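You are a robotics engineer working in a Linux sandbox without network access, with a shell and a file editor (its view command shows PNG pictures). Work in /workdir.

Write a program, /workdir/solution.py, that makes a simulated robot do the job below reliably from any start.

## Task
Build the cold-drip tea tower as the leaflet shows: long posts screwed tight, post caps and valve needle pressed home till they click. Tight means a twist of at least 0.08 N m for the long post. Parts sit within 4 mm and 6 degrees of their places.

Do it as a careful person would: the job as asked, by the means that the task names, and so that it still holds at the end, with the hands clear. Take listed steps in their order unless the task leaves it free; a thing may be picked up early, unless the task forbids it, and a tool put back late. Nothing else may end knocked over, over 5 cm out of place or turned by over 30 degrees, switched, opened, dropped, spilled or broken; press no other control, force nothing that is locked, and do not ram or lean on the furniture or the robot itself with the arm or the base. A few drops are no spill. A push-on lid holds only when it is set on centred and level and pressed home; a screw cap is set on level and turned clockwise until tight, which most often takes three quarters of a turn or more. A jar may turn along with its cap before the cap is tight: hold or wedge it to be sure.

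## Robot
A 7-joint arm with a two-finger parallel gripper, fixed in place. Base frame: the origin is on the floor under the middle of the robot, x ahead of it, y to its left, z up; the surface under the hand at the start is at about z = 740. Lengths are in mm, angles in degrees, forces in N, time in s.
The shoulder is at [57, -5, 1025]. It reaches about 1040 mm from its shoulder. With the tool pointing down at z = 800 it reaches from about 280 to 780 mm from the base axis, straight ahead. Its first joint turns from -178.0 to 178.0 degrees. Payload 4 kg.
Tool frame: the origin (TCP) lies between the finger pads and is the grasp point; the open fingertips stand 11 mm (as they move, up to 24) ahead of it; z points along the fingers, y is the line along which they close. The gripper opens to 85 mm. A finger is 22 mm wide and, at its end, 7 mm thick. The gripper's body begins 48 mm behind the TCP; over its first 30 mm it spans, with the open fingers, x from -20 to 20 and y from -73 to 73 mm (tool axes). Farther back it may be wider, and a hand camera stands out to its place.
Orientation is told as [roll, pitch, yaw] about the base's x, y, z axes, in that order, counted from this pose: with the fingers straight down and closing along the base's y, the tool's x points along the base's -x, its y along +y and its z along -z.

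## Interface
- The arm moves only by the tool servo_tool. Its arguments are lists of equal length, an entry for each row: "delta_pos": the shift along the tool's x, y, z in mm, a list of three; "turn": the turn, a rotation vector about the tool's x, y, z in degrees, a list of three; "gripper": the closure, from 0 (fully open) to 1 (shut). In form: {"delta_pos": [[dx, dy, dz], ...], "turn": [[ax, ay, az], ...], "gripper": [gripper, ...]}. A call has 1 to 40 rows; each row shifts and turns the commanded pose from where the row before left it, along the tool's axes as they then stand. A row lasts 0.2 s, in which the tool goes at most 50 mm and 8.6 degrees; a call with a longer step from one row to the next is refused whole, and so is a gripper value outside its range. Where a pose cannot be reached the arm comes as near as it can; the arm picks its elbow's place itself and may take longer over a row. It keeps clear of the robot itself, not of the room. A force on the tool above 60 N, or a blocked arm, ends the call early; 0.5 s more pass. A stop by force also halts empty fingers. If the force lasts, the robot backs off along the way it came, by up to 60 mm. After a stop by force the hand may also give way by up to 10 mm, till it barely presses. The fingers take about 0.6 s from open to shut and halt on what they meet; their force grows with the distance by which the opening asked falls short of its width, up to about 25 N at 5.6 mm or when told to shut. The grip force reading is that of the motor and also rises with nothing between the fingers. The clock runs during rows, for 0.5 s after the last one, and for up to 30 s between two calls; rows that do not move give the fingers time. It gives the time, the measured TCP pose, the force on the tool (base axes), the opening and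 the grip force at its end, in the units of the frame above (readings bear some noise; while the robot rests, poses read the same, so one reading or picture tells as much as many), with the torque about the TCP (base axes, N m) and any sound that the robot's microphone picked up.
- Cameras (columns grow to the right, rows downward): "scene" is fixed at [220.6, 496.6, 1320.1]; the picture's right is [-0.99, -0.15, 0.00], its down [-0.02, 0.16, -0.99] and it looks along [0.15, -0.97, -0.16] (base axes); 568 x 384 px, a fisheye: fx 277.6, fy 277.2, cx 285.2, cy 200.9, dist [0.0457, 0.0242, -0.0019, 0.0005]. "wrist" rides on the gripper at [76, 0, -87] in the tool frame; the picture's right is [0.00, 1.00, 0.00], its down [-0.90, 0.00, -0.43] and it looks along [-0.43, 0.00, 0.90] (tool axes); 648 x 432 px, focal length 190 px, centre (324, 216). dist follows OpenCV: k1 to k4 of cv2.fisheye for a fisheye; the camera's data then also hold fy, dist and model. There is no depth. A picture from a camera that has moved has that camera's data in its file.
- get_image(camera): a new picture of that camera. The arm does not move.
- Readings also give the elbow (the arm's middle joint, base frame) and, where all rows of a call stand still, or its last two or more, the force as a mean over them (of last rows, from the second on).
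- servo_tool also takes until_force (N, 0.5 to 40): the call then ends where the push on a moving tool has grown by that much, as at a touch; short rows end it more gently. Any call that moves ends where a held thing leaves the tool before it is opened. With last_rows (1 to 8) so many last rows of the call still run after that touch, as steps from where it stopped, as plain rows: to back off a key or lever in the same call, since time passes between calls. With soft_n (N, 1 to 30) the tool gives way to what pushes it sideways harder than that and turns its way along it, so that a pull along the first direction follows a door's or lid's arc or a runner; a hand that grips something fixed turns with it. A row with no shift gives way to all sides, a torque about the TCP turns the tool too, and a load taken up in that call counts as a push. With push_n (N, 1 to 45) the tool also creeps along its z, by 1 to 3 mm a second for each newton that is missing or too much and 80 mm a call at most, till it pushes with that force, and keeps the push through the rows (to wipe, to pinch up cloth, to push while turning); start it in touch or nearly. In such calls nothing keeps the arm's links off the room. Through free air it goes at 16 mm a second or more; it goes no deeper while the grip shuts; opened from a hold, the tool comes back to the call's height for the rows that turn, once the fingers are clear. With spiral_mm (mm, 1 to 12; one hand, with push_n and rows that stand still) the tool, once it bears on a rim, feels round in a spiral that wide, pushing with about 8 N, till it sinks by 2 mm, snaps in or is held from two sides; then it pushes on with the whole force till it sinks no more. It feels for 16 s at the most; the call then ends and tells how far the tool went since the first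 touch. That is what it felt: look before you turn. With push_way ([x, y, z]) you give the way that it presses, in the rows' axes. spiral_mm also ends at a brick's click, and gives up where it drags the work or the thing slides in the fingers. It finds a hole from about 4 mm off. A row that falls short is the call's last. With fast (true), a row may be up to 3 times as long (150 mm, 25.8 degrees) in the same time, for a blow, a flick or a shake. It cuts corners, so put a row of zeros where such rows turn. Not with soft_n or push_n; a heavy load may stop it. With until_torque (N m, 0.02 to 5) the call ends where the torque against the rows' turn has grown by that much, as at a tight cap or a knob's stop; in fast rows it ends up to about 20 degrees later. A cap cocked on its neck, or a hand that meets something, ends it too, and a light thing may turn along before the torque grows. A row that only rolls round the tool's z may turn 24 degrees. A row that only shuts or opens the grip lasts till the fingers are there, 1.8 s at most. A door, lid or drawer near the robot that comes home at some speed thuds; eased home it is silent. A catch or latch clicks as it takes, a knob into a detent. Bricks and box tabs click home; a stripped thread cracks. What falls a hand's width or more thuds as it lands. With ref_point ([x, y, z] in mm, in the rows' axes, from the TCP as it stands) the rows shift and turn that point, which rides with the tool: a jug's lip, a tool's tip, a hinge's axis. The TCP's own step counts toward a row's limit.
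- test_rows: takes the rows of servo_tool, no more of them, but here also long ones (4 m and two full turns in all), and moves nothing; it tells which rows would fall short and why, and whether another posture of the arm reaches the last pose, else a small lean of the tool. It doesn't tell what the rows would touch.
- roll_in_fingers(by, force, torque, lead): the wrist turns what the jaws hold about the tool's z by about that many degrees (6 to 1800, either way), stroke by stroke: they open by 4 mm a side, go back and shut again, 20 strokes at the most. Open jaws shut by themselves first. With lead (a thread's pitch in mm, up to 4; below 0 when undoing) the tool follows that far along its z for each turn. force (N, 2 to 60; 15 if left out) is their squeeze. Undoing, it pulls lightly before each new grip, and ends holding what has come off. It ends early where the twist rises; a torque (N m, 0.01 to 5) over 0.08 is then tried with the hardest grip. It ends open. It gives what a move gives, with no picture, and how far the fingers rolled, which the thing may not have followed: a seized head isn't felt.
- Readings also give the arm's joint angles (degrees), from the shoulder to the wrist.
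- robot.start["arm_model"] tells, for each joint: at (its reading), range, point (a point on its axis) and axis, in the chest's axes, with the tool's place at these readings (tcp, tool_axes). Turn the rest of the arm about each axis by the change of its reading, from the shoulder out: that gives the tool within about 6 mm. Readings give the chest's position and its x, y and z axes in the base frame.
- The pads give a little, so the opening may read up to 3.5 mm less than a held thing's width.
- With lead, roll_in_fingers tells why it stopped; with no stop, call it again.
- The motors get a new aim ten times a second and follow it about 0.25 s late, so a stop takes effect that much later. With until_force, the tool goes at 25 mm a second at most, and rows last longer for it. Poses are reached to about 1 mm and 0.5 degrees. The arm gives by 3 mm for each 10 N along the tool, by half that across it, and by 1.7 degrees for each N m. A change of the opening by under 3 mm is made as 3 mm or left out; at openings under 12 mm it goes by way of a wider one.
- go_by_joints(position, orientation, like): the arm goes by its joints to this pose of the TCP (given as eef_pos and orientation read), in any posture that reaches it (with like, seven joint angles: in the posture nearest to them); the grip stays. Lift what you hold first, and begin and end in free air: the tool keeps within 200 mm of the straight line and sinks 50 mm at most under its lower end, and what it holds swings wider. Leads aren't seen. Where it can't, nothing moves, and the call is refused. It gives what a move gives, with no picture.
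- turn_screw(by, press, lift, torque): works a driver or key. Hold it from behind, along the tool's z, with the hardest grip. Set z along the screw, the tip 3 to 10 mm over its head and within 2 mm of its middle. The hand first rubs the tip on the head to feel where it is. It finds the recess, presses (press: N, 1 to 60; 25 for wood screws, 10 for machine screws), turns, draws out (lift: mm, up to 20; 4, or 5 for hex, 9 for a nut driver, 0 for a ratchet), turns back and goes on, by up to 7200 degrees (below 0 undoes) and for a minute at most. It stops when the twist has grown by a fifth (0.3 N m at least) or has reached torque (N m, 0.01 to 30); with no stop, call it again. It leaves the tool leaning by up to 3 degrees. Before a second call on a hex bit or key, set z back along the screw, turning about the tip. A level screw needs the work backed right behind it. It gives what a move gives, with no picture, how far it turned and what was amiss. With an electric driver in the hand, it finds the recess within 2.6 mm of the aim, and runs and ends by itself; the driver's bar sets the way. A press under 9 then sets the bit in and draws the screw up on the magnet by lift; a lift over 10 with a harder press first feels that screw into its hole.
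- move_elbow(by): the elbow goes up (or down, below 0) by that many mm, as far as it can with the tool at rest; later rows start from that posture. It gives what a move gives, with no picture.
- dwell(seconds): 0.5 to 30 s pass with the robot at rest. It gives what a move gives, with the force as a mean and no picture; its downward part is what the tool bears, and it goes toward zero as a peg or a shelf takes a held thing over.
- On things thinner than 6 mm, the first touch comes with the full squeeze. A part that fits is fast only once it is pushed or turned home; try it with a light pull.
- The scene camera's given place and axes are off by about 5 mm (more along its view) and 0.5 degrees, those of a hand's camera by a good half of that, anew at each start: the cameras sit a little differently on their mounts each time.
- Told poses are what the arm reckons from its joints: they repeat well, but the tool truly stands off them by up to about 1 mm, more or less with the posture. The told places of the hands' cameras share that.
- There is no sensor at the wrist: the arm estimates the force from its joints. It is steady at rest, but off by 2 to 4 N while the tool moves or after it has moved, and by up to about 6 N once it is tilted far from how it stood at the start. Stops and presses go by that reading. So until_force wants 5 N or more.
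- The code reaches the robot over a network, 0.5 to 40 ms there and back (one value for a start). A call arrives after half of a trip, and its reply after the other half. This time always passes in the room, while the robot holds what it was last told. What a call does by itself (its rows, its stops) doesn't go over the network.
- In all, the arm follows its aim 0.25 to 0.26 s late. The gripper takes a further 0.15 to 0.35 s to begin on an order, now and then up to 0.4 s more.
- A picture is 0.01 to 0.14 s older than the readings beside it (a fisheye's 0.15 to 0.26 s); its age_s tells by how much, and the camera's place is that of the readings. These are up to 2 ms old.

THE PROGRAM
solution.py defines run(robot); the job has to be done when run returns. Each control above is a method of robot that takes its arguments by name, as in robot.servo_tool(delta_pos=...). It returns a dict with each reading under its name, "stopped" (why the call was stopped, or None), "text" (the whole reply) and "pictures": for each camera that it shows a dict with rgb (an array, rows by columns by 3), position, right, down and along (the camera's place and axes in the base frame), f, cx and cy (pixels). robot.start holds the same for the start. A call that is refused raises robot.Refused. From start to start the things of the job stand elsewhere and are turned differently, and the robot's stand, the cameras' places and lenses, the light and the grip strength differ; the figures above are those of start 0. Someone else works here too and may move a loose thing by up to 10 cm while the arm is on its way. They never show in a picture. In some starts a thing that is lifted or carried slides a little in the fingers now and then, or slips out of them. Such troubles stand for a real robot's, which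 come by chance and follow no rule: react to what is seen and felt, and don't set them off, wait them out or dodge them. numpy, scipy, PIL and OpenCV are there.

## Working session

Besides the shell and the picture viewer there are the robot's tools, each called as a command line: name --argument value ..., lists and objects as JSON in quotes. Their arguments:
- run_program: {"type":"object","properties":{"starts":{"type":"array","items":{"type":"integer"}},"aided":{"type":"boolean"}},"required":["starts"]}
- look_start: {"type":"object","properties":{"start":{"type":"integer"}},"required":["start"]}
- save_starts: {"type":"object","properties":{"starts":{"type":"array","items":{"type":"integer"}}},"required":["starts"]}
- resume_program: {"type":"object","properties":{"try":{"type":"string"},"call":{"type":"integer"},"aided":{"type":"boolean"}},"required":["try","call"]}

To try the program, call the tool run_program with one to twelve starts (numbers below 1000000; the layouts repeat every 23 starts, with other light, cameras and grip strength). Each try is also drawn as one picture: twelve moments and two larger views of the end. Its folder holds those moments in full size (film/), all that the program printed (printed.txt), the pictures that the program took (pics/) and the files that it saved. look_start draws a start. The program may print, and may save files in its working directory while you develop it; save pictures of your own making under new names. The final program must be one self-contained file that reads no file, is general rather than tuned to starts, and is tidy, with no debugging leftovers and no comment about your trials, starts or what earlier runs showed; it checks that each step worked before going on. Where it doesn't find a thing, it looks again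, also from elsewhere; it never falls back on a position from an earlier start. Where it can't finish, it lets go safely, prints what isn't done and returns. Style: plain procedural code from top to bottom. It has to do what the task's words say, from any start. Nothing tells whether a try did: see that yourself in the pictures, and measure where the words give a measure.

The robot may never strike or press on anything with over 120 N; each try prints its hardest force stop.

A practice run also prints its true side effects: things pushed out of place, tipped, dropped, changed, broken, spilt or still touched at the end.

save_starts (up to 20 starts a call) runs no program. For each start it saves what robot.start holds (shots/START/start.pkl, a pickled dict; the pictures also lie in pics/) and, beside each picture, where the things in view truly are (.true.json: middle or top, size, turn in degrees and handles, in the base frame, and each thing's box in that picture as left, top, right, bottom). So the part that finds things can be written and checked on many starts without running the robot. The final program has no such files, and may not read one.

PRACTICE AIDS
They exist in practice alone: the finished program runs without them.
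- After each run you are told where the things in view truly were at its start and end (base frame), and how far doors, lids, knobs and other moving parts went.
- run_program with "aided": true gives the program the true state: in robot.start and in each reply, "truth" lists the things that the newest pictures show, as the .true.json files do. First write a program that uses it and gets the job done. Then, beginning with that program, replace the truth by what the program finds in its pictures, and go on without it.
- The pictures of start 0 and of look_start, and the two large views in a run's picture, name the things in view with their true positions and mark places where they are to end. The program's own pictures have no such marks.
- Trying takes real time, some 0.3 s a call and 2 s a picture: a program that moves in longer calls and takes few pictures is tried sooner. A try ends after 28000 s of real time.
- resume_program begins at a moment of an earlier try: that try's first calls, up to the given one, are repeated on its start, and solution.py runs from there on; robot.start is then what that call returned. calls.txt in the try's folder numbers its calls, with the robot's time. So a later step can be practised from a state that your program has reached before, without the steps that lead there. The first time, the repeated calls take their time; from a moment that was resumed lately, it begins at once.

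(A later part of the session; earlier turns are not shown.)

```bash
cd /workdir && cat src/c_move.py src/f_plan.py
```

```text
# ---------------------------------------------------------------- room for the arm

SHOULDER = np.array([60.0, 0.0, 1024.8])
UPPER_ARM, FOREARM, HAND = 420.8, 314.3, 309.5
DOWN = np.diag([1.0, -1.0, -1.0])
OVER_LOOSE_PARTS = TABLE + 112
CORNERS = np.array([(x, y, z) for x in (-1, 1) for y in (-1, 1) for z in (-1, 1)])
MOUNT = pose_of([76.35, 0, -86.0], np.array([[0, 1, 0], [-0.9026, 0, -0.4305], [-0.4305, 0, 0.9026]]).T)


class Trouble(Exception):
    """A step did not go as planned."""


def bearing(point):
    return np.degrees(np.arctan2(point[1], point[0] - SHOULDER[0]))


def facing(point, turn=0.0, tilt=0.0):
    """The tool's axes over a point: turn 0 has the camera on the far side, tilt leans the fingers toward it."""
    return turn_by([0, 0, bearing(point) + turn]) @ DOWN @ turn_by([0, tilt, 0])


def arm_terms(tool):
    """A tool pose as bearing, radius, height, turn of the wrist and lean; these blend into smooth paths."""
    point = tool[:3, 3]
    rotation = turn_by([0, 0, -bearing(point)]) @ tool[:3, :3] @ DOWN
    lean = unit(np.cross(UP, rotation[:, 2])) * np.degrees(np.arccos(np.clip(rotation[2, 2], -1, 1)))
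    turn = yaw_of(turn_by(-lean) @ rotation)
    return np.r_[bearing(point), np.linalg.norm((point - SHOULDER)[:2]), point[2], turn, lean[:2]]


def tools_from(terms):
    terms = np.atleast_2d(terms)
    about = turn_by(terms[:, :1] * UP)
    tools = np.tile(np.eye(4), (len(terms), 1, 1))
    tools[:, :3, :3] = about @ turn_by(np.c_[terms[:, 4:], 0 * terms[:, 0]]) @ turn_by(terms[:, 3:4] * UP) @ DOWN
    tools[:, :3, 3] = about[:, :, 0] * terms[:, 1:2] + [SHOULDER[0], 0, 0] + terms[:, 2:3] * UP
    return tools


def arm_for(tools):
    """Elbow and wrist for each tool pose, and how much reach is to spare there."""
    wrist = tools[:, :3, 3] - HAND * tools[:, :3, 2]
    far = np.linalg.norm(wrist - SHOULDER, axis=1, keepdims=True)
    line = (wrist - SHOULDER) / far
    along = (UPPER_ARM ** 2 - FOREARM ** 2 + far ** 2) / (2 * far)
    elbow = SHOULDER + along * line + np.sqrt(np.maximum(UPPER_ARM ** 2 - along ** 2, 0)) * unit(UP - line * line[:, 2:])
    bend = np.degrees(np.arccos(np.clip((unit(wrist - elbow) * tools[:, :3, 2]).sum(1), -1, 1)))
    return elbow, wrist, np.min([far[:, 0] - 255, 724 - far[:, 0], 3 * (112 - bend), 3 * (bend - 8)], axis=0)


def box_points(low, high, gap):
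    grid = np.stack(np.meshgrid(*[np.linspace(a, b, int((b - a) / gap) + 2) for a, b in zip(low, high)]), -1).reshape(-1, 3)
    return grid[(np.isclose(grid, low) | np.isclose(grid, high)).any(1)]


@cache
def shape_points(name, gap=8.0):
    points = []
    for piece in SHAPES[name]:
        for z in np.linspace(piece.z0, piece.z1, int((piece.z1 - piece.z0) / gap) + 2 if piece.r0 else 0):
            radius = np.interp(z, [piece.z0, piece.z1], [piece.r0, piece.r1])
            angle = np.linspace(0, 2 * np.pi, int(2 * np.pi * radius / gap) + 6, endpoint=False)
            points.append(np.c_[piece.at + radius * np.c_[np.cos(angle), np.sin(angle)], z + 0 * angle])
    return np.concatenate(points)


@cache
def hand_points(opening, gap=9.0):
    """Points all over the hand and its camera, in the tool's frame."""
    boxes = list(gripper_boxes(opening)) + [((20, -25, -125), (102, 25, -76)), ((-68, -22, -145), (-30, 22, -90)),
                                            ((30, -46, -200), (85, 46, -150))]
    return np.concatenate([box_points(low, high, gap if high[2] > -45 else 1.6 * gap) for low, high in boxes])


def distance_to(thing, points):
    local = (points - thing.pose[:3, 3]) @ thing.pose[:3, :3]
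    if thing.name not in SHAPES:
        beyond = abs(local) - thing.half_size
        return np.linalg.norm(np.maximum(beyond, 0), axis=-1) + np.minimum(beyond.max(-1), 0)
    x, y, z = np.moveaxis(local, -1, 0)
    nearest = np.full(z.shape, np.inf)
    for piece in SHAPES[thing.name]:
        if piece.r0:
            radius = np.hypot(x - piece.at[0], y - piece.at[1])
            side = radius - np.interp(z, [piece.z0, piece.z1], [piece.r0, piece.r1])
            side = np.maximum(side, piece.bore - radius) if piece.bore else side
            height = np.maximum(piece.z0 - z, z - piece.z1)
            nearest = np.minimum(nearest, np.hypot(np.maximum(side, 0), np.maximum(height, 0)) + np.minimum(np.maximum(side, height), 0))
    return nearest


def bounds_of(thing):
    points = carried(thing.pose, shape_points(thing.name) if thing.name in SHAPES else CORNERS * thing.half_size)
    return points.min(0), points.max(0)


def room(tools, points, obstacles, enough=30.0):
    """The free room round the arm, and round the points that ride on the tool, at each of the tool's poses."""
    elbow, wrist, _ = arm_for(tools)
    ends = np.stack([np.tile(SHOULDER, (len(tools), 1)), elbow, wrist, tools[:, :3, 3] - 170 * tools[:, :3, 2]], 1)
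    along = np.linspace(0, 1, 12)[:, None]
    clouds = [((1 - along) * ends[:, k, None] + along * ends[:, k + 1, None], thickness) for k, thickness in enumerate((65, 60, 47))]
    clouds.append((points @ tools[:, :3, :3].transpose(0, 2, 1) + tools[:, None, :3, 3], 0))
    bounds = np.array([bounds_of(thing) for thing in obstacles]).reshape(-1, 2, 3)
    free = np.full(len(tools), enough)
    for cloud, thickness in clouds:
        axes = np.ascontiguousarray(cloud.reshape(-1, 3).T)
        lows, highs = bounds[:, 0] - enough - thickness, bounds[:, 1] + enough + thickness
        for k in np.flatnonzero(((lows < axes.max(1)) & (highs > axes.min(1))).all(1)):
            near = np.flatnonzero(((axes > lows[k, :, None]) & (axes < highs[k, :, None])).all(0))
            np.minimum.at(free, near // cloud.shape[1], distance_to(obstacles[k], axes[:, near].T) - thickness)
    return free


def obstacles_but(*spared):
    return [thing for thing in state.things + state.fixtures
            if thing is not state.held and not any(thing is other for other in spared)]


def blend(first, last, step=25.0):
    """Tool poses on the way between two sets of arm terms, about a step apart."""
    change = abs(last - first)
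    length = max(np.linalg.norm([np.radians(change[0]) * max(first[1], last[1]), *change[1:3]]),
                 5.6 * (abs(last[0] + last[3] - first[0] - first[3]) + np.linalg.norm(change[4:])))
    return tools_from(np.linspace(first, last, int(length / step) + 2)[1:])


def raised(terms, height):
    """The terms at another height, drawn in or pushed out as far as the reach asks."""
    options = np.tile(terms, (61, 1))
    options[:, 1] += np.r_[0, np.outer(np.arange(5, 155, 5), [-1, 1]).ravel()]
    options[:, 2] = height
    return options[np.argmax(arm_for(tools_from(options))[2] > 0)]


def plan_route(start, goal):
    """Up, across and down, no higher than it takes to keep the hand and its load well clear."""
    points = hand_points(state.opening, 14.0)
    if state.held:
        points = np.r_[points, carried(state.in_hand, shape_points(state.held.name, 12.0))]
    obstacles = obstacles_but()
    ends = room(tools_from([start, goal]), points, obstacles)

    def clear(first, last, wanted):
        tools = blend(first, last)
        return arm_for(tools)[2].min() > -8 and room(tools, points, obstacles).min() >= wanted

    for wanted in (25, 12, 4):
        stops = []
        for terms, free in zip((start, goal), ends):
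            stops.append([terms] if free >= wanted else [])
            last = terms
            for height in np.arange(terms[2] + 30, 1280, 30):
                higher = raised(terms, height)
                if not clear(last, higher, min(wanted, free - 1.5)):
                    break
                last = higher
                stops[-1].append(higher)
        stops = [[terms for terms in side if carried(tools_from(terms)[0], points)[:, 2].min() > OVER_LOOSE_PARTS - 4] for side in stops]
        pairs = [(a, b) for a in stops[0] for b in stops[1] if abs(a[2] - b[2]) <= 15 or a is stops[0][0] or b is stops[1][0]]
        for first, last in sorted(pairs, key=lambda pair: pair[0][2] + pair[1][2]):
            if clear(first, last, wanted):
                return [start, first, last, goal]
    raise Trouble('there is no clear way for the arm')


# ---------------------------------------------------------------- moving

def take(reply):
    state.reply = reply
    rotation = Rotation.from_euler('xyz', reply['orientation'], degrees=True).as_matrix() @ np.diag([-1.0, 1.0, -1.0])
    state.tool = pose_of(reply['eef_pos'], rotation)
    state.opening = reply['gripper_width']
    heard(reply)  # dev
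    return reply


def follow(tools, settle=0, **guard):
    """Takes the tool through the poses, one row each. Tells whether it got to the end without a stop."""
    tools = np.array([state.tool, *tools] + [tools[-1]] * settle)
    steps = np.linalg.inv(tools[:-1]) @ tools[1:]
    for first in range(0, len(steps), 40):
        rows = steps[first:first + 40]
        reply = take(state.robot.servo_tool(delta_pos=rows[:, :3, 3].tolist(), turn=turn_of(rows[:, :3, :3]).tolist(),
                                            gripper=[state.closure] * len(rows), **guard))
        if reply['stopped']:
            return False
    return True


def line_to(goal, step):
    shift, turn = goal[:3, 3] - state.tool[:3, 3], turn_of(goal[:3, :3] @ state.tool[:3, :3].T)
    count = int(max(np.linalg.norm(shift) / step, np.linalg.norm(turn) / min(8, step))) + 1
    return [pose_of(state.tool[:3, 3] + part * shift, turn_by(part * turn) @ state.tool[:3, :3])
            for part in np.linspace(0, 1, count + 1)[1:]]


def go_through(tools):
    if not follow(tools, settle=1):
        raise Trouble('the arm was stopped: ' + state.reply['stopped'])
    if np.linalg.norm((state.tool - tools[-1])[:3, 3]) > 20:
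        raise Trouble('the arm fell short of its goal')


def move(goal, step=20.0):
    go_through(line_to(goal, step))


def move_by(shift, step=20.0):
    move(shifted(state.tool, shift), step)


def shift_to(point, goal, step=12.0):
    """The tool's poses that take a point on it to the goal. The arm's aim goes by whole millimetres."""
    return line_to(shifted(state.tool, np.round(goal - point)), step)


def feel_by(shift, force=6.0, step=1.5):
    """Moves slowly till the tool meets something. Tells whether it did."""
    return not follow(line_to(shifted(state.tool, shift), step), until_force=force)


def travel(goal):
    start = arm_terms(state.tool)
    last_joint = state.reply['joint angles'][6]
    start[3] = last_joint + wrapped(start[3] - last_joint)
    stops = plan_route(start, arm_terms(goal))
    tools = [tool for first, last in zip(stops, stops[1:]) if first is not last
             for tool in blend(first, last, 30.0 if state.held else 44.0)]
    go_through(tools)


def set_opening(opening):
    state.closure = float(np.clip(1 - opening / 85, 0, 1))
    follow([state.tool])


def look():
    """A picture from the wrist; the camera's place also tells the tool's more finely than the readings do."""
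    view = view_of(state.robot.get_image(camera='wrist')['pictures']['wrist'], None, state.opening)
    view.tool = state.tool = view.told @ np.linalg.inv(MOUNT)
    return view


def box(name, pose, half_size):
    return SimpleNamespace(name=name, pose=pose, half_size=np.array(half_size, float))


def begin(robot):
    state.robot, state.mount, state.closure = robot, np.zeros(7), 0.0
    state.things, state.held = [], None
    state.fixtures = [box('table', pose_of([600, 0, TABLE - 50]), [2000, 2000, 50])]
    take(robot.start)


# ---------------------------------------------------------------- choosing a grip

# How high over its foot the fingertips take a part, and how wide it is there.
GRIPS = {'long post': (99.5, 16), 'short post': (36, 16), 'needle': (95, 8), 'cap': (3, 19), 'carafe': (59, 48),
         'leaf glass': (56.5, 59.4), 'water glass': (62, 59.4), 'funnel': (3, 54), 'spreader': (8.3, 57),
         'lid': (7.5, 60), 'filter': (59.5, 8), 'ice grid': (52, 15), 'ring': (2.5, 54)}
RING_WALL = 52.0


def hold_of(name, tilt):
    """The part's pose in the tool's frame when the fingers take it at a tilt to its axis."""
    lowest, width = GRIPS[name]
    across = -np.clip(0.25 * tilt, -7, 7) * (abs(tilt) < 70)
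    height = lowest + (11 - abs(across)) * abs(np.sin(np.radians(tilt)))
    ahead = finger_reach(width) - 5 * (abs(tilt) >= 70)
    return pose_of([across, 0, ahead], (DOWN @ turn_by([0, tilt, 0])).T) @ pose_of([0, 0, -height])


def holds_of(name):
    """The ways to hold a part with their costs, the plainest first. A ring is taken by its wall between two holes."""
    if name == 'ring':
        holds = [(0.5 * abs(tilt) + 0.1 * abs(aside), hold_of(name, tilt) @ standing(0, 0, 0, side) @ standing(0, RING_WALL, 0, aside))
                 for tilt in (0, 12, -12) for aside in (0, 30, -30) for side in (0, 180)]
    else:
        holds = [(0.45 * abs(tilt), hold_of(name, tilt)) for tilt in (0, 10, -10, 20, -20, 32, -32, 45, -45, 56, -56, 85, -85, 105, -105, 125, -125)]
    return sorted(holds, key=lambda pair: pair[0])


def best_stance(name, pose, hold, opening, rise, things, ample=20.0):
    """The turn about the part's axis at which the hand has most room and reach, all the way up by the rise.

    Gives a merit, which is about 20 with ample room and minus infinity where no turn will do, and the turn.
    """
    spins = np.arange(0, 360, 120 if name == 'ring' else 5)
    tools = np.array([pose @ standing(0, 0, 0, spin) @ np.linalg.inv(hold) for spin in spins])
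    turns = np.array([abs(arm_terms(tool)[3]) for tool in tools])
    merit = np.where((turns <= 150) & (tools[:, 2, 2] < -0.4) & (abs(tools[:, 2, 1]) < 0.3), 20.0, -np.inf)
    points, closed = hand_points(opening), hand_points(GRIPS[name][1])
    itself = SimpleNamespace(name=name, pose=pose)
    bearers = [thing for thing in things if distance_to(thing, carried(pose, shape_points(name))).min() < 1.5]
    others = [thing for thing in things if not any(thing is bearer for bearer in bearers)]
    for lift in np.linspace(0, rise, 5):
        left = np.flatnonzero(merit > -np.inf)
        if not len(left):
            return -np.inf, 0
        lifted = pose_of([0, 0, lift]) @ tools[left]
        spare, free = arm_for(lifted)[2], room(lifted, points, others, ample)
        fits = (spare > 0) & (free > 2.5) & (room(lifted, points, bearers + [itself], 1.0) > 0.5)
        if lift == 0:
            fits &= room(lifted, closed, bearers, 1.0) > 0.5
        merit[left] = np.where(fits, np.minimum(merit[left], np.minimum(20 * free / ample, 11 + 0.4 * spare)), -np.inf)
    merit -= 0.025 * turns + 60 * abs(tools[:, 2, 1])
    return merit.max(), spins[merit.argmax()]


def top_of(name, pose):
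    return carried(pose, shape_points(name))[:, 2].max()


def rise_over(name, pose, hold):
    """How far the hand must go up from its grip for the fingertips to stand well over the part and its neighbours."""
    tips = carried(pose, np.linalg.inv(hold)[:3, 3])[2] - 26
    return max(top_of(name, pose) + 15, OVER_LOOSE_PARTS) - tips


def plan_take(name, pose, hold, things):
    best = SimpleNamespace(merit=-np.inf)
    for play, cost in ((18, 0), (9, 4)):
        if best.merit < 12:
            opening, rise = min(85, GRIPS[name][1] + play), rise_over(name, pose, hold)
            merit, spin = best_stance(name, pose, hold, opening, rise, things)
            if merit - cost > best.merit:
                best = SimpleNamespace(merit=merit - cost, hold=hold, spin=spin, opening=opening, rise=rise)
    return best


def plan_leave(name, pose, hold, over, things):
    return best_stance(name, pose, hold, GRIPS[name][1] + 8, max(over, rise_over(name, pose, hold)), things, 8.0)


def plan_carry(name, pose, seat, over, things):
    """The best grip that suits both the part's place and its seat, or None."""
    best = SimpleNamespace(merit=-np.inf)
    for cost, hold in holds_of(name):
        if best.merit > 16 - cost:
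            break
        way = plan_take(name, pose, hold, things)
        if way.merit - cost > best.merit:
            way.room = min(way.merit, plan_leave(name, seat, hold, over, things)[0])
            way.merit = way.room - cost
            best = max(best, way, key=lambda option: option.merit)
    return best if best.merit > -np.inf else None
```

```bash
cd /workdir && cat src/g_work.py src/h_run.py
```

```text
# ---------------------------------------------------------------- taking a part

def grip_on(part, way):
    return part.pose @ standing(0, 0, 0, way.spin) @ np.linalg.inv(way.hold)


def take_hold(part, way):
    """Comes down over the part, looking twice, and shuts the fingers on it."""
    set_opening(way.opening)
    travel(shifted(grip_on(part, way), [0, 0, way.rise]))
    view = look()
    before = part.pose  # dev
    pose, alike = settle([view], part.name, part.pose, 6, covers_of(part))
    gone = gone_from(view, part.pose[:3, 3])
    if alike < 0.3 and not any(thing is part for thing in gone):
        gone.append(part)
    if gone:
        note('gone', [thing.name for thing in gone], alike)
        find_again(gone, gone[0].pose[:3, 3])
        raise Trouble('something was moved')
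    part.pose = pose
    note('  hover', (pose - before)[:3, 3], alike)
    move(shifted(grip_on(part, way), [0, 0, way.rise - 8]))
    if not follow(line_to(grip_on(part, way), 5.0), settle=1, until_force=9):
        move_by([0, 0, 40])
        raise Trouble('the fingers met something')
    spread = [1.5, 1.5, 0, 0, 0, 1.5 if part.name == 'ring' or lean_of(pose) > 45 else 0]
    part.pose, share = fit([look()], part.name, pose, spread, pose_of(state.tool[:3, 3]) if lean_of(pose) > 45 else None, covers_of(part))
    note('  close', (part.pose - pose)[:3, 3], share, 'off', step_between(state.tool, grip_on(part, way), state.tool))
    if share < 0.25:
        move_by([0, 0, way.rise], 10.0)
        find_again([part], pose[:3, 3])
        raise Trouble(f'the {part.name} was moved')
    if abs(state.tool - grip_on(part, way))[:3, 3].max() > 0.7:
        go_through(shift_to(state.tool[:3, 3], grip_on(part, way)[:3, 3]))
    set_opening(0)
    note('  width', state.opening)
    if abs(state.opening - GRIPS[part.name][1] + 1) > 3:
        set_opening(way.opening)
        move_by([0, 0, way.rise])
        raise Trouble('the fingers missed the ' + part.name)
    found = np.linalg.inv(state.tool) @ part.pose @ standing(0, 0, 0, way.spin)
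    pads = pose_of([0, 0, finger_reach(state.opening)])
    step = step_between(way.hold, found, pads) * [1, 0, 1, 0, 1, 0]  # the pads centre the part and set it straight
    state.held, state.in_hand = part, nudged(way.hold, step, pads)
    note('  in hand', step)


def measure_in_hand(view):
    """Finds how the held part sits between the pads; it may have slid or swung there."""
    name, expected = state.held.name, state.tool @ state.in_hand
    pads = state.tool @ pose_of([0, 0, finger_reach(state.opening) - 4])
    ring = name == 'ring'
    pose, share = fit([view], name, expected, [0.4, 0.3, 0.4, 0.3 if ring else 0.15, 0.3, 0.7 if ring else 0], pads, windows=(2, 1.5, 1, 1))
    first, _ = search([view], name, expected, {0: span(9, 1.5), 2: span(12, 1.5), 4: span(12, 1.5)}, pads)
    slid, slid_share = fit([view], name, expected, [4, 0.4, 6, 0.5 if ring else 0.2, 5, 4 if ring else 0], pads, first=first)
    note('  held', step_between(expected, pose, pads), share, 'free', step_between(expected, slid, pads), slid_share)
    if slid_share > share + 0.12:
        pose, share = slid, slid_share
    state.in_hand = np.linalg.inv(state.tool) @ pose
    return share


# ---------------------------------------------------------------- setting a part in its seat

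def tower():
    return [thing for thing in state.things if thing.built]


def measure_tower(view, point):
    """Corrects the built parts' poses together by those that stand nearest to the point."""
    parts = sorted(tower(), key=lambda part: distance_to(part, point[None])[0])
    parts = [(part.name, part.pose) for k, part in enumerate(parts) if k < 6 or part.name in ('base', 'ring')]
    frame = pose_of([*tower()[0].pose[:2, 3], point[2]])
    step, share = fit_together([view], parts, np.array([1.5, 1.5, 0.7, 0.15, 0.15, 0.5]), frame, covers_near(point))
    note('  tower', step, share)
    if share > 0.3:
        for part in tower():
            part.pose = nudged(part.pose, step, frame)
    return share


def planned_seat(step):
    x, y = (0, 0) if step.place is None else POST_PLACES[step.place]
    base = tower()[0].pose
    return standing(*carried(base, [x, y, step.height]), yaw_of(base))


def seat_of(step):
    """Where the step's part is to end, by the part that bears it."""
    seat = planned_seat(step)
    if step.bearer != 'base':
        bearer = min((part for part in tower() if part.name == step.bearer), key=lambda part: np.linalg.norm((part.pose - seat)[:3, 3]))
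        seat[:3, 3] = carried(bearer.pose, [0, 0, step.height - bearer.height])
    return seat


def held_pose():
    return state.tool @ state.in_hand


def tool_for(seat, above=0.0):
    return shifted(seat, [0, 0, above]) @ np.linalg.inv(state.in_hand)


def lower(seat, depth):
    """Lowers the held part, slowly where it passes the rim at the depth over its seat. Tells how far short it stopped."""
    for above in (depth + 6, depth + 2):
        go_through(shift_to(held_pose()[:3, 3], seat[:3, 3] + above * UP))
        note('    at', above, step_between(tool_for(seat, above), state.tool, pose_of((state.tool @ state.in_hand)[:3, 3])))
    for above, step in ((depth - 4, 1.0), (5, 2.5), (-4, 1.0)):
        drop = round(held_pose()[2, 3] - seat[2, 3] - above)
        if drop > 1 and feel_by([0, 0, -drop], 6, step):
            break
    short = held_pose()[2, 3] - seat[2, 3]
    note('    short', short, ((state.tool @ state.in_hand) - seat)[:2, 3], state.reply['wrist_force'], state.reply['torque'])
    return short


def set_in(step):
    """Brings the held part over its seat and lowers it in; where it meets the rim, it looks again and aims anew."""
    name = state.held.name
    merit, spin = plan_leave(name, seat_of(step), state.in_hand, step.over, obstacles_but())
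    if merit == -np.inf:
        raise Trouble('the hand has no room at the seat')
    turn = standing(0, 0, 0, spin)
    travel(tool_for(seat_of(step) @ turn, step.over))
    for aside in ((0, 0), (0, 0), (0.9, 0), (-0.9, 0), (0, 0.9), (0, -0.9), (1.7, 0), (-1.7, 0)):
        for _ in range(3):
            view = look()
            measure_in_hand(view)
            if measure_tower(view, seat_of(step)[:3, 3] + [0, 0, step.depth]) <= 0.3:
                raise Trouble('the tower is not where it was')
            goal = tool_for(seat_of(step) @ turn, step.over)
            off = abs(step_between(state.tool, goal, state.tool))
            if off[3:].max() > 0.55 or off[:3].max() > 4:
                move(goal)
            if off[3:].max() < 1.5 and off[:3].max() < 4:
                break
        if lower(seat_of(step) @ turn @ pose_of([*aside, 0]), step.depth) < step.left + 2:
            return
        move_by([0, 0, 4], 2.0)
        move_by([0, 0, round(seat_of(step)[2, 3] + step.over - held_pose()[2, 3])], 10.0)
    raise Trouble(f'the {name} does not go into its seat')


def release():
    part, state.held = state.held, None
    part.pose = state.tool @ state.in_hand
    set_opening(GRIPS[part.name][1] + 8)
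    return part


def draw_back(part):
    rise = rise_over(part.name, part.pose, np.linalg.inv(state.tool) @ part.pose)
    move_by([0, 0, 10], 5.0)
    move_by([0, 0, rise - 10])


def set_down(spot):
    """Puts the held part on the table."""
    merit, spin = plan_leave(state.held.name, spot, state.in_hand, 20, obstacles_but())
    if merit == -np.inf:
        raise Trouble('the hand has no room to put the part down')
    spot = spot @ standing(0, 0, 0, spin)
    travel(tool_for(spot, 20))
    measure_in_hand(look())
    move(tool_for(spot, 12))
    lower(spot, 2)
    part = release()
    draw_back(part)
    x, y, _ = middle_of(part.name, part.pose)
    part.pose = lying(part.name, x, y, yaw_of(part.pose[:, 2:])) if lean_of(spot) > 45 else standing(x, y, TABLE, yaw_of(part.pose))


def screw_tight():
    for _ in range(4):
        reply = take(state.robot.roll_in_fingers(by=1500, force=30, torque=0.15, lead=1.0))
        note('  roll', reply['eef_pos'], reply['stopped'], reply['text'].split('\n')[-4:])
        if reply['stopped'] and 'torque asked' in reply['stopped']:
            state.closure = 1 - state.opening / 85
            return
    raise Trouble('the post does not get tight')


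def clicked():
    return 'click' in state.reply['text']


def press_home():
    feel_by([0, 0, -14], 32, 0.7)
    note('  pressed', state.reply['eef_pos'], state.reply['wrist_force'], clicked())


def check_seated(part, step):
    """Looks whether the part sits in its seat; if so, it counts as built."""
    view = look()
    measure_tower(view, part.pose[:3, 3])
    seat, covers = seat_of(step), covers_of(part)
    left = standing(*part.pose[:2, 3], seat[2, 3], yaw_of(part.pose))
    frame = pose_of(middle_of(part.name, left))
    spin = float(part.name == 'ring')
    found, share = fit([view], part.name, left, [2, 2, 2, 2, 2, spin], frame, covers)
    part.pose, tight = fit([view], part.name, left, [0.4, 0.4, 0, 0, 0, spin], frame, covers, (1.5, 1, 1))
    note('  seated', step_between(left, found, frame), share, 'tight', (part.pose - left)[:2, 3], tight, 'off seat', (part.pose - seat)[:2, 3])
    part.built, part.height = True, step.height
    state.things = [thing for thing in state.things if thing is not part] + [part]


# ---------------------------------------------------------------- the job

def step_of(name, bearer, height, depth, over=0, left=0, place=None):
    """A step of the leaflet. The part's foot ends at the height over the table and passes its seat's rim
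    at the depth over that; over is how high it comes in, and left what remains to be screwed or pressed."""
    return SimpleNamespace(name=name, bearer=bearer, height=height, depth=depth, over=over or depth + 16, left=left, place=place)


STEPS = ([step_of('long post', 'base', 24, 11, left=3, place=k) for k in range(3)]
         + [step_of('carafe', 'base', 24, 5), step_of('funnel', 'carafe', 95, 7), step_of('ring', 'base', 158, 28),
            step_of('leaf glass', 'ring', 118.3, 45, over=75), step_of('filter', 'leaf glass', 134.5, 56),
            step_of('spreader', 'leaf glass', 183.3, 7, over=38)]
         + [step_of('short post', 'long post', 173, 13, place=k) for k in range(3)]
         + [step_of('ring', 'base', 239, 25)]
         + [step_of('cap', 'short post', 254, 10, left=5, place=k) for k in range(3)]
         + [step_of('water glass', 'ring', 214, 30.5, over=68), step_of('needle', 'water glass', 217, 11, over=103, left=5),
            step_of('ice grid', 'needle', 258, 77), step_of('lid', 'ice grid', 302, 22, over=45)])


def lift_off(part, way):
    note('  way', AX(part.pose), 'merit', way.merit, 'open', way.opening, 'tilt', lean_of(DOWN4 @ way.hold), 'terms', arm_terms(grip_on(part, way)))
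    take_hold(part, way)
    move_by([0, 0, 12], 6.0)
    move_by([0, 0, way.rise - 12])


def free_spots(part):
    """Poses like the part's own on open stretches of the table within easy reach, the roomiest first."""
    near, far, right, _ = state.area
    points = plane(np.arange(near + 60, far, 25.0), np.arange(right + 100, 450, 25.0), TABLE + 10).reshape(-1, 3)
    gap = np.min([distance_to(thing, points + [0, 0, z]) for thing in obstacles_but(part, state.fixtures[0]) for z in (0, 130)], 0)
    radius = np.linalg.norm((points - SHOULDER)[:, :2], axis=1)
    on_side = lean_of(part.pose) > 45
    usable = ((gap > (height_of(part.name) / 2 if on_side else radius_of(part.name)) + 18) & (radius > 300) & (radius < 680)
              & (np.linalg.norm((points - tower()[0].pose[:3, 3])[:, :2], axis=1) > 190))
    points = points[usable][np.argsort(-np.minimum(gap, 130)[usable] + 0.1 * abs(radius[usable] - 480))]
    if on_side:
        return [lying(part.name, x, y, bearing([x, y]) + turn) for x, y, _ in points[:20] for turn in (180, 120, 240)]
    return [standing(x, y, TABLE, yaw_of(part.pose)) for x, y, _ in points[:30]]


def put_aside(part, step, later):
    """Moves a part to a spot from which it can go to its seat when the later things stand. Tells whether it did."""
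    for spot in free_spots(part) if part.name not in RACKED else []:
        onward = plan_carry(part.name, spot, planned_seat(step), step.over, later)
        way = onward and onward.room > 8 and plan_carry(part.name, part.pose, spot, 20, obstacles_but(part))
        if way:
            note('ASIDE', part.name, AX(part.pose), AX(spot))
            lift_off(part, way)
            set_down(spot)
            return True
    return False


def clear_the_way():
    """Moves aside the loose parts that could not be taken to their seats when their turn comes."""
    ahead = STEPS[state.done:]
    for k, step in enumerate(ahead):
        if step.place in (None, 2) and step.name not in RACKED:
            for part in [thing for thing in state.things if thing.name == step.name and not thing.built]:
                later = [thing for thing in obstacles_but(part) if thing.name not in KIT or thing.built or thing.name in [s.name for s in ahead[k:]]]
                later += [SimpleNamespace(name=s.name, pose=planned_seat(s)) for s in ahead[:k]]
                way = plan_carry(part.name, part.pose, planned_seat(step), step.over, later)
                if not way or way.room < 5:
                    put_aside(part, step, later)


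def fetch(step):
    """Picks up the handiest part for the step."""
    options = []
    for part in state.things:
        if part.name == step.name and not part.built:
            way = plan_carry(part.name, part.pose, seat_of(step), step.over, obstacles_but(part))
            if way:
                options.append((part, way))
                if way.merit > 12:
                    break
    if not options:
        raise Trouble(f'the {step.name} is out of reach')
    lift_off(*max(options, key=lambda option: option[1].merit))


def do_step(step):
    if not state.held:
        clear_the_way()
        fetch(step)
    set_in(step)
    if step.name in ('cap', 'needle'):
        press_home()
    if step.name == 'long post':
        part = state.held
        if lean_of(state.tool) < 179 - 1:
            release()
            draw_back(part)
            part.pose = shifted(seat_of(step), [0, 0, step.left])
            take_hold(part, plan_take(part.name, part.pose, hold_of(part.name, 0), obstacles_but(part)))
        state.held, part.pose = None, seat_of(step)
        screw_tight()
    else:
        part = release()
    draw_back(part)
    check_seated(part, step)


def run(robot):
    begin(robot)
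    state.done = 0
    if not restore():  # dev
        survey()
    for step in STEPS[state.done:]:
        checkpoint()  # dev
        note('STEP', state.done, step.name)
        for attempt in range(3):
            try:
                do_step(step)
                break
            except Trouble as trouble:
                print('trouble:', trouble)
        else:
            return
        state.done += 1
```

```bash
cd /workdir && cat src/d_find.py src/e_look.py
```

```text
# ---------------------------------------------------------------- finding things

KIT = {'base': 1, 'ring': 2, 'long post': 3, 'short post': 3, 'needle': 1, 'carafe': 1, 'leaf glass': 1,
       'water glass': 1, 'funnel': 1, 'spreader': 1, 'lid': 1, 'filter': 1, 'ice grid': 1, 'cap': 3}
MATERIAL = {'base': 'wood', 'ring': 'wood', 'lid': 'wood', 'long post': 'brass', 'short post': 'brass',
            'needle': 'copper', 'carafe': 'glass', 'leaf glass': 'glass', 'water glass': 'glass',
            'funnel': 'grey', 'filter': 'grey', 'ice grid': 'grey', 'spreader': 'green', 'cap': 'black'}
CELL = 3.0


def hues(image):
    """Red and blue against green, and brightness, all as logarithms."""
    logs = np.log(cv2.GaussianBlur(image, (0, 0), 0.7) + 4)
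    return np.stack([logs[..., 0] - logs[..., 1], logs[..., 2] - logs[..., 1], logs.mean(-1)], -1)


def plane(xs, ys, z):
    return np.stack([*np.meshgrid(xs, ys, indexing='ij'), np.full((len(xs), len(ys)), z)], -1)


def table_hue(view):
    points = plane(np.arange(350, 850, 8), np.arange(-450, 450, 8), TABLE).reshape(-1, 3)
    found = sample(hues(view.image), project(view, points[in_sight(view, points)])[None])[0]
    alike = np.linalg.norm((found[::20, None] - found[None]) * [1, 1, 0.1], axis=2) < 0.03
    return np.median(found[alike[alike.sum(1).argmax()]], 0)


def material_in(view, material):
    """For each pixel, how much it looks like the material, from 0 to 1."""
    if material not in view.masks:
        red, blue, light = np.moveaxis(hues(view.image) - state.table_hue, 2, 0)

        def over(value, width=0.03):
            return np.clip(0.5 + value / width, 0, 1)

        view.masks.update(
            table=over(0.04 - np.hypot(red, 0.8 * blue), 0.015) * over(light + 0.8, 0.2),
            wood=over(red - 0.06) * over(blue + 1.1 * red + 0.06) * over(-0.1 - light, 0.2),
            pale=over(red - 0.05) * over(-blue - 0.1) * over(blue + 0.6) * over(light + 0.7, 0.2) * over(-blue - red),
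            brass=over(-blue - 0.55, 0.2) * over(red - 0.03) * over(-0.42 * blue - red + 0.05, 0.1),
            copper=over(red - 0.36, 0.1) * over(red + 0.5 * blue, 0.1),
            glass=over(-red - 0.035, 0.02) * over(red + 0.22) * over(blue + 0.01) * over(0.2 - blue) * over(light + 0.85, 0.2),
            grey=over(blue - 0.06) * over(0.01 - red) * over(light + 1.1, 0.2),
            green=over(-red - 0.22, 0.1) * over(0.05 - blue),
            black=over(-0.6 - light, 0.3) * over(0.1 - red) * over(blue + 0.08))
    return view.masks[material]


def open_pixels(view):
    """The pixels that the gripper does not cover."""
    if 'open' not in view.masks:
        height, width = view.image.shape[:2]
        rays = (plane(np.arange(0, height, 4), np.arange(0, width, 4), 0)[..., 1::-1] + 1.5 - view.centre) / view.f
        far = carried(view.camera, 400 * np.dstack([rays, np.ones(rays.shape[:2])]))
        free = ~behind_gripper(view, far.reshape(-1, 3)).reshape(rays.shape[:2])
        free = cv2.erode(free.astype(np.float32), np.ones((3, 3)), borderValue=1)
        view.masks['open'] = cv2.resize(free, (width, height), interpolation=cv2.INTER_NEAREST)
    return view.masks['open']


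def shown(view, points):
    return sample(open_pixels(view), project(view, points)) * (in_camera(view, points)[..., 2] > 20)


def material_at(views, material, points):
    """The share of the views that show the material at each point; near views count more."""
    total = weights = np.zeros(points.shape[:-1])
    for view in views:
        weight = shown(view, points) / (1 + (np.linalg.norm(points[..., :2] - view.camera[:2, 3], axis=-1) / 330) ** 4)
        total, weights = total + weight * sample(material_in(view, material), project(view, points)), weights + weight
    return total / (weights + 0.05)


def bare_table(views, points):
    """Where the table shows on a grid of points; specks and prints of its colour do not count."""
    bare = cv2.morphologyEx((material_at(views, 'table', points) > 0.25).astype(np.uint8), cv2.MORPH_OPEN, np.ones((3, 3)))
    _, labels, sizes, _ = cv2.connectedComponentsWithStats(bare, connectivity=4)
    return (bare > 0) & (sizes[labels, cv2.CC_STAT_AREA] > 0.15 * bare.sum())


def table_edges(views):
    """The part of the table that the views show: nearest x, farthest x, rightmost y."""
    xs, ys = np.arange(100, 1250, 6.0), np.arange(-1000, 600, 6.0)
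    bare = cv2.morphologyEx(bare_table(views, plane(xs, ys, TABLE)).astype(np.uint8), cv2.MORPH_OPEN, np.ones((5, 5)))
    rows, columns = xs[bare.sum(1) > 15], ys[bare.sum(0) > 15]
    if not len(rows) or not len(columns):
        raise Trouble('the table is not in sight')
    return rows[0], rows[-1], columns[0]


def disc(radius):
    offsets = span(radius + CELL, CELL)
    return np.clip((radius - np.hypot(*np.meshgrid(offsets, offsets))) / CELL + 0.5, 0, 1).astype(np.float32)


def mean_over(image, kernel):
    return cv2.filter2D(image.astype(np.float32), -1, kernel / kernel.sum(), borderType=cv2.BORDER_CONSTANT)


def peaks(scores, xs, ys, apart, count, least):
    found, scores = [], scores.copy()
    while len(found) < count and scores.max() > least:
        row, column = np.unravel_index(scores.argmax(), scores.shape)
        found.append((xs[row], ys[column]))
        scores[np.hypot(xs[:, None] - xs[row], ys - ys[column]) < apart] = 0
    return found


def height_of(name):
    return max(piece.z1 for piece in SHAPES[name])


def radius_of(name):
    return max(piece.r0 for piece in SHAPES[name])


def middle_of(name, pose):
    return carried(pose, [0, 0, height_of(name) / 2])


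def sections(name):
    """A few heights at which a standing part shows well, with its radius there."""
    heights = {'base': [15], 'ring': [9], 'filter': [2], 'ice grid': [2], 'cap': [9], 'long post': [50, 90, 125],
               'short post': [35, 60], 'needle': [45, 75, 105]}.get(name, [22, 45, 65] if name in GLASSES else [12])
    return [(z, next(piece.r0 for piece in SHAPES[name] if piece.z0 <= z <= piece.z1)) for z in heights]


def lying(name, x, y, yaw):
    """A part on its side with its middle over x, y and its top toward the yaw."""
    lean = {'leaf glass': 83.7}.get(name, 90.0)
    pose = standing(0, 0, 0, yaw) @ pose_of(rotation=turn_by([0, lean, 0]))
    lowest = carried(pose, shape_points(name, 2.0))[:, 2].min()
    return shifted(pose, [*(np.array([x, y]) - middle_of(name, pose)[:2]), TABLE - lowest])


def nearest_views(views, point, count):
    useful = [view for view in views if in_sight(view, point[None], border=12)[0]]
    return sorted(useful, key=lambda view: np.linalg.norm(view.camera[:3, 3] - point))[:count]


def body_points(name):
    """Points that show the part's material from any side."""
    points = []
    for z, radius in sections(name):
        angle = np.linspace(0, 2 * np.pi, 12, endpoint=False)
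        points.append(np.c_[0.68 * radius * np.cos(angle), 0.68 * radius * np.sin(angle), z + 0 * angle])
    return np.concatenate(points)


def silhouette(view, name, pose):
    mask = np.zeros(view.image.shape[:2], np.uint8)
    angle = np.linspace(0, 2 * np.pi, 24, endpoint=False)
    circle = np.c_[np.cos(angle), np.sin(angle)]
    for piece in SHAPES[name]:
        rims = carried(pose, np.r_[np.c_[piece.at + piece.r0 * circle, piece.z0 + 0 * angle],
                                   np.c_[piece.at + piece.r1 * circle, piece.z1 + 0 * angle]])
        if in_camera(view, rims)[:, 2].min() > 10:
            cv2.fillConvexPoly(mask, cv2.convexHull(np.round(16 * project(view, rims)).astype(np.int32)), 1, shift=4)
    return mask


def colour_match(views, name, pose, covers=()):
    """How much of the part's silhouette shows its material, and how much of a band round it does."""
    sums = np.zeros((2, 2))
    for view in views:
        free = open_pixels(view) > 0
        for cover in covers:
            if behind_shape(carried(pose, body_points(name)), view.camera[:3, 3], SHAPES[cover[0]], cover[1], 0).any():
                free &= silhouette(view, *cover) == 0
        body = silhouette(view, name, pose)
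        core, near, far = (cv2.erode(body, np.ones((3, 3))), *(cv2.dilate(body, np.ones((k, k))) for k in (3, 9)))
        for row, region in enumerate((core > 0, far > near)):
            values = material_in(view, MATERIAL[name])[region & free]
            sums[row] += values.sum(), len(values)
    return sums[:, 0] / (sums[:, 1] + 10)


def likeness(views, name, pose, share, covers=()):
    """How like the part the pictures look at the pose, from 0 to 1; share tells of its outline."""
    inside, outside = colour_match(views, name, pose, covers)
    return min(1.0, share * (1.5 if name in GLASSES else 1)) * min(1.0, inside / (0.9 if name in GLASSES else 0.6)) * (1 - 0.8 * outside)


def turned_to_marks(views, name, pose, covers=()):
    """Turns the base or a ring about its axis till its three studs or holes lie on those in the pictures."""
    tries = [pose @ standing(0, 0, 0, yaw) for yaw in range(-60, 60, 12)]
    return max((search(views, name + ' marks', pose, {5: span(6, 0.5)}, pose, covers) for pose in tries), key=lambda pair: pair[1])[0]


def settle(views, name, pose, reach, covers=()):
    """Fits a part that rests about at the pose. Gives the pose and how like the part it looks, from 0 to 1."""
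    frame = pose_of(middle_of(name, pose))
    pose, _ = search(views, name, pose, {0: span(reach, 1.5), 1: span(reach, 1.5)}, frame, covers)
    on_side = lean_of(pose) > 45
    pose, share = fit(views, name, pose, np.array([3, 3, 0, 0, 0, 3 if on_side else 0]), frame, covers, (2, 1.5, 1))
    if name in ('base', 'ring'):
        pose = turned_to_marks(views, name, pose, covers)
        pose, share = fit(views, name, pose, np.array([2, 2, 0, 0, 0, 2]), covers=covers, windows=(1.5, 1))
    return pose, likeness(views, name, pose, share, covers)


def candidates(views, name, xs, ys, free, layers):
    """Poses in which the part may stand or lie, with how like the part each looks."""
    def layer(z):
        if (MATERIAL[name], z) not in layers:
            layers[MATERIAL[name], z] = material_at(views, MATERIAL[name], plane(xs, ys, z))
        return layers[MATERIAL[name], z]

    foot = RACK_FLOOR if name in RACKED else TABLE
    scores = np.mean([1.6 * mean_over(layer(foot + z), disc(radius)) - mean_over(layer(foot + z), disc(1.25 * radius + 6))
                      for z, radius in sections(name)], 0)
    if name in RACKED:
        scores *= mean_over(material_at(views, 'pale', plane(xs, ys, RACK_TOP)), disc(24)) > 0.25
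    count = {'brass': 10, 'grey': 5, 'glass': 5, 'black': 8}.get(MATERIAL[name], KIT[name] + 2)
    found = []
    for x, y in peaks(scores * free, xs, ys, max(0.9 * radius_of(name), 15), count, 0.2):
        pose = standing(x, y, foot)
        found.append(settle(nearest_views(views, middle_of(name, pose), 4), name, pose, 9))
    if name in ('leaf glass', 'water glass'):
        for x, y in peaks(mean_over(layer(TABLE + 28), disc(30)) * free, xs, ys, 28, 7, 0.55):
            near = nearest_views(views, np.array([x, y, TABLE + 28]), 4)
            tries = [search(near, name, lying(name, x, y, yaw), {0: span(15, 3), 1: span(15, 3)}) for yaw in range(0, 360, 12)]
            tries.sort(key=lambda pair: -pair[1] * colour_match(near, name, pair[0])[0] ** 2)
            for pose, _ in tries[:3]:
                pose, _ = search(near, name, pose, {0: span(3, 1.5), 1: span(3, 1.5), 5: span(8, 2)}, pose_of(middle_of(name, pose)))
                found.append(settle(near, name, pose, 0))
    return [SimpleNamespace(name=name, pose=pose, likeness=alike, built=False) for pose, alike in found]


def overlap(one, other):
    return min(distance_to(a, carried(b.pose, np.r_[body_points(b.name), [[0, 0, height_of(b.name) / 2]]])).min()
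               for a, b in ((one, other), (other, one))) < 1


def find_parts(views, wanted, area, known=(), least=0.47):
    """The best-looking set of parts in the area (x from, x to, y from, y to); wanted gives the count for each name."""
    xs, ys = np.arange(*area[:2], CELL), np.arange(*area[2:], CELL)
    points = plane(xs, ys, TABLE + 30)
    free = np.min([np.minimum(distance_to(thing, points), distance_to(thing, points + [0, 0, 130]) + 8)
                   for thing in state.fixtures if thing.name in ('wall', 'leaflet')], 0) > 8
    layers, chosen = {}, []
    options = [option for name in wanted for option in candidates(views, name, xs, ys, free, layers)]
    state.options = options  # dev
    for option in sorted(options, key=lambda option: -option.likeness):
        if (option.likeness > least and sum(part.name == option.name for part in chosen) < wanted[option.name]
                and not any(overlap(option, part) for part in [*chosen, *known])):
            chosen.append(option)
    return chosen


def find_leaflets(views, near, far, right):
    """The leaflets' stands, as slabs that lean back from where the bare table ends."""
    xs, ys = np.arange(near + 300, far, CELL), np.arange(right, 900, CELL)
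    points = plane(xs, ys, TABLE + 4)
    taken = ~bare_table(views, points)
    for thing in state.things:
        taken &= distance_to(thing, points) > 12
    taken = cv2.morphologyEx(taken.astype(np.uint8), cv2.MORPH_OPEN, np.ones((33, 33)), borderValue=0)
    slabs = []
    for first in range(0, len(ys), 15):
        rows = np.flatnonzero(taken[:, first:first + 15].any(1))
        if len(rows):
            pose = pose_of([xs[rows[0]], ys[first] + 21, TABLE], turn_by([0, 30, 0])) @ pose_of([60, 0, 155])
            slabs.append(box('leaflet', pose, [60, 23, 160]))
    return slabs


def find_other_things(views, area):
    """Whatever else covers the table, as boxes: the pale wooden rack and holder are low, the rest may be higher."""
    xs, ys = np.arange(*area[:2], CELL), np.arange(*area[2:], CELL)
    points = plane(xs, ys, TABLE + 10)
    pale = material_at(views, 'pale', points) > 0.4
    taken = ~bare_table(views, points) & (np.max([shown(view, points) for view in views], 0) > 0.5)
    for thing in state.things + state.fixtures[1:]:
        if thing.name not in RACKED:
            taken &= np.min([distance_to(thing, points + [0, 0, z]) for z in (0, 45, 200)], 0) > np.where(pale, 0, 14)
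    count, labels = cv2.connectedComponents(cv2.morphologyEx(taken.astype(np.uint8), cv2.MORPH_OPEN, disc(13).round().astype(np.uint8)))
    boxes = []
    for label in range(1, count):
        middle, size, yaw = cv2.minAreaRect(points[labels == label][:, :2].astype(np.float32))
        if max(size) > 80:
            height = 30 if pale[labels == label].mean() > 0.5 else 80
            boxes.append(box('other', standing(*middle, TABLE + height / 2, yaw), [size[0] / 2, size[1] / 2, height / 2]))
    return boxes


# ---------------------------------------------------------------- looking round

def look_over(point, turn=0.0, tilt=0.0):
    """Takes a picture with the tool at the point, or as near to it as the arm has room."""
    wish = arm_terms(pose_of(point, facing(point, turn, tilt)))
    changes = np.array([(side, out, up, 0, 0, lean) for side in (0, 8, -8, 16) for out in (0, -50, 50, -100, 100, -180)
                        for up in (0, 50, 100, 160, 230) for lean in (0, -15, -30)])
    changes = changes[np.argsort(np.linalg.norm(changes * [9, 1, 0.7, 0, 0, 3], axis=1))]
    tools, points = tools_from(wish + changes), hand_points(state.opening, 14.0)
    for tool in tools[arm_for(tools)[2] > 0]:
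        if room(tool[None], points, obstacles_but())[0] >= 26 and carried(tool, points)[:, 2].min() > OVER_LOOSE_PARTS - 2:
            travel(tool)
            return look()
    raise Trouble('there is no room to look from')


def look_down(x, y, tilt=0.0, z=960.0):
    return look_over([x, y, z], -bearing([x, y]), tilt)


def sweep():
    """Pictures of the whole table, in three rows."""
    right = state.area[2] + 185
    rows = ((390, 0, np.linspace(right, 280, 4)), (490, 14, np.linspace(500, right + 40, 5)), (650, 22, np.linspace(right + 20, 260, 4)))
    return [look_down(x, y, tilt) for x, tilt, ys in rows for y in ys]


def mark_edges(views):
    """Takes the table's far and right edges for walls, since the room's walls may stand right behind them."""
    near, far, right = table_edges(views)
    state.area = (near, far, right, 700)
    state.fixtures[1:] = [box('wall', pose_of([600, right - 505, 1000]), [2000, 500, 1000]),
                          box('wall', pose_of([far + 505, 0, 1000]), [500, 2000, 1000])]


def area_round(point, reach):
    near, far, right, left = state.area
    return max(near, point[0] - reach), min(far, point[0] + reach), max(right, point[1] - reach), min(left, point[1] + reach)


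def look_round(point, turns=(-70, 0, 70)):
    return [look_over([point[0], point[1], 900], turn, 10) for turn in turns]


def missing():
    counts = {name: count - sum(thing.name == name for thing in state.things) for name, count in KIT.items()}
    return {name: count for name, count in counts.items() if count > 0}


def find_missing(views, area):
    """Looks for the parts that have no known place; what looks doubtful gets a closer look."""
    state.things += find_parts(views, missing(), area, state.things)
    doubtful = find_parts(views, {name: count + 1 for name, count in missing().items()}, area, state.things, least=0.15)
    for guess in doubtful:
        if guess.name in missing():
            middle = middle_of(guess.name, guess.pose)
            state.things += find_parts(look_round(middle), missing(), area_round(middle, 110), state.things)


def find_everywhere():
    """Goes over the table, and once more from other places, till no part is missing."""
    near, far, right, _ = state.area
    if missing():
        find_missing(sweep(), state.area)
    for x in (near + 150, near + 400):
        for y in np.linspace(right + 150, 450, 4):
            if missing():
                find_missing(look_round([x, y]), area_round([x, y], 230))
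    if missing():
        raise Trouble('not found: ' + ', '.join(missing()))


def survey():
    """Finds the table's edges, the camera's true mount, all parts and whatever else is in the way."""
    views = [look_down(390, -200, 14), look_down(560, -200, 22)]
    state.table_hue = table_hue(views[0])
    mark_edges(views)
    views += sweep()
    mark_edges(views)
    wooden = find_parts(views, {'base': 1, 'ring': 2}, state.area, least=0.15)
    if not wooden:
        raise Trouble('not found: base, ring')
    calibrate(views, [(part.name, part.pose) for part in wooden])
    state.things = find_parts(views, {'base': 1, 'ring': 2}, state.area)
    state.fixtures += find_leaflets(views, *state.area[:3])
    state.things += find_parts(views, missing(), state.area, state.things)
    state.fixtures += find_other_things(views, state.area)
    if missing():
        find_missing(views, state.area)
        find_everywhere()
    base = next(thing for thing in state.things if thing.name == 'base')
    close = [look_over(base.pose[:3, 3] + [0, 0, 124], turn) for turn in (-135, -45, 45, 135)]
    note('mount', state.mount)
    (base.pose,), miss = calibrate(close + nearest_views(views, base.pose[:3, 3], 4), [('base', base.pose)])
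    note('mount', state.mount, miss, 'area', state.area, 'base', P6(base.pose))
    base.built = True
    for thing in state.things:
        if not thing.built:
            thing.pose, _ = settle(nearest_views(views, middle_of(thing.name, thing.pose), 4), thing.name, thing.pose, 6)


def covers_near(point, reach=260.0):
    """The parts round a point that one cannot see through."""
    covers = [(thing.name, thing.pose) for thing in state.things if thing is not state.held
              and thing.name not in GLASSES and np.linalg.norm((thing.pose[:3, 3] - point)[:2]) < reach]
    return covers + ([(state.held.name, state.tool @ state.in_hand)] if state.held else [])


def covers_of(thing):
    return [cover for cover in covers_near(thing.pose[:3, 3], 200) if cover[1] is not thing.pose]


def find_again(lost, point):
    """Looks for things that are no longer where they were: first round the point, then everywhere."""
    state.things = [thing for thing in state.things if not any(thing is other for other in lost)]
    find_missing(look_round(point), area_round(point, 240))
    find_everywhere()
    note('found again', [(thing.name, AX(thing.pose), round(thing.likeness, 2)) for thing in state.things[-len(lost):]])


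def gone_from(view, point):
    """The loose parts round a point that the picture should show and does not."""
    gone = []
    for thing in state.things:
        if not thing.built and thing is not state.held and np.linalg.norm((thing.pose[:3, 3] - point)[:2]) < 200:
            covers = covers_of(thing)
            if in_sight(view, carried(thing.pose, body_points(thing.name)), covers, 15).mean() > 0.8:
                alike = settle([view], thing.name, thing.pose, 3, covers)[1]
                if alike < 0.45: note('  faint', thing.name, alike)  # dev
                if alike < 0.25:
                    gone.append(thing)
    return gone
```

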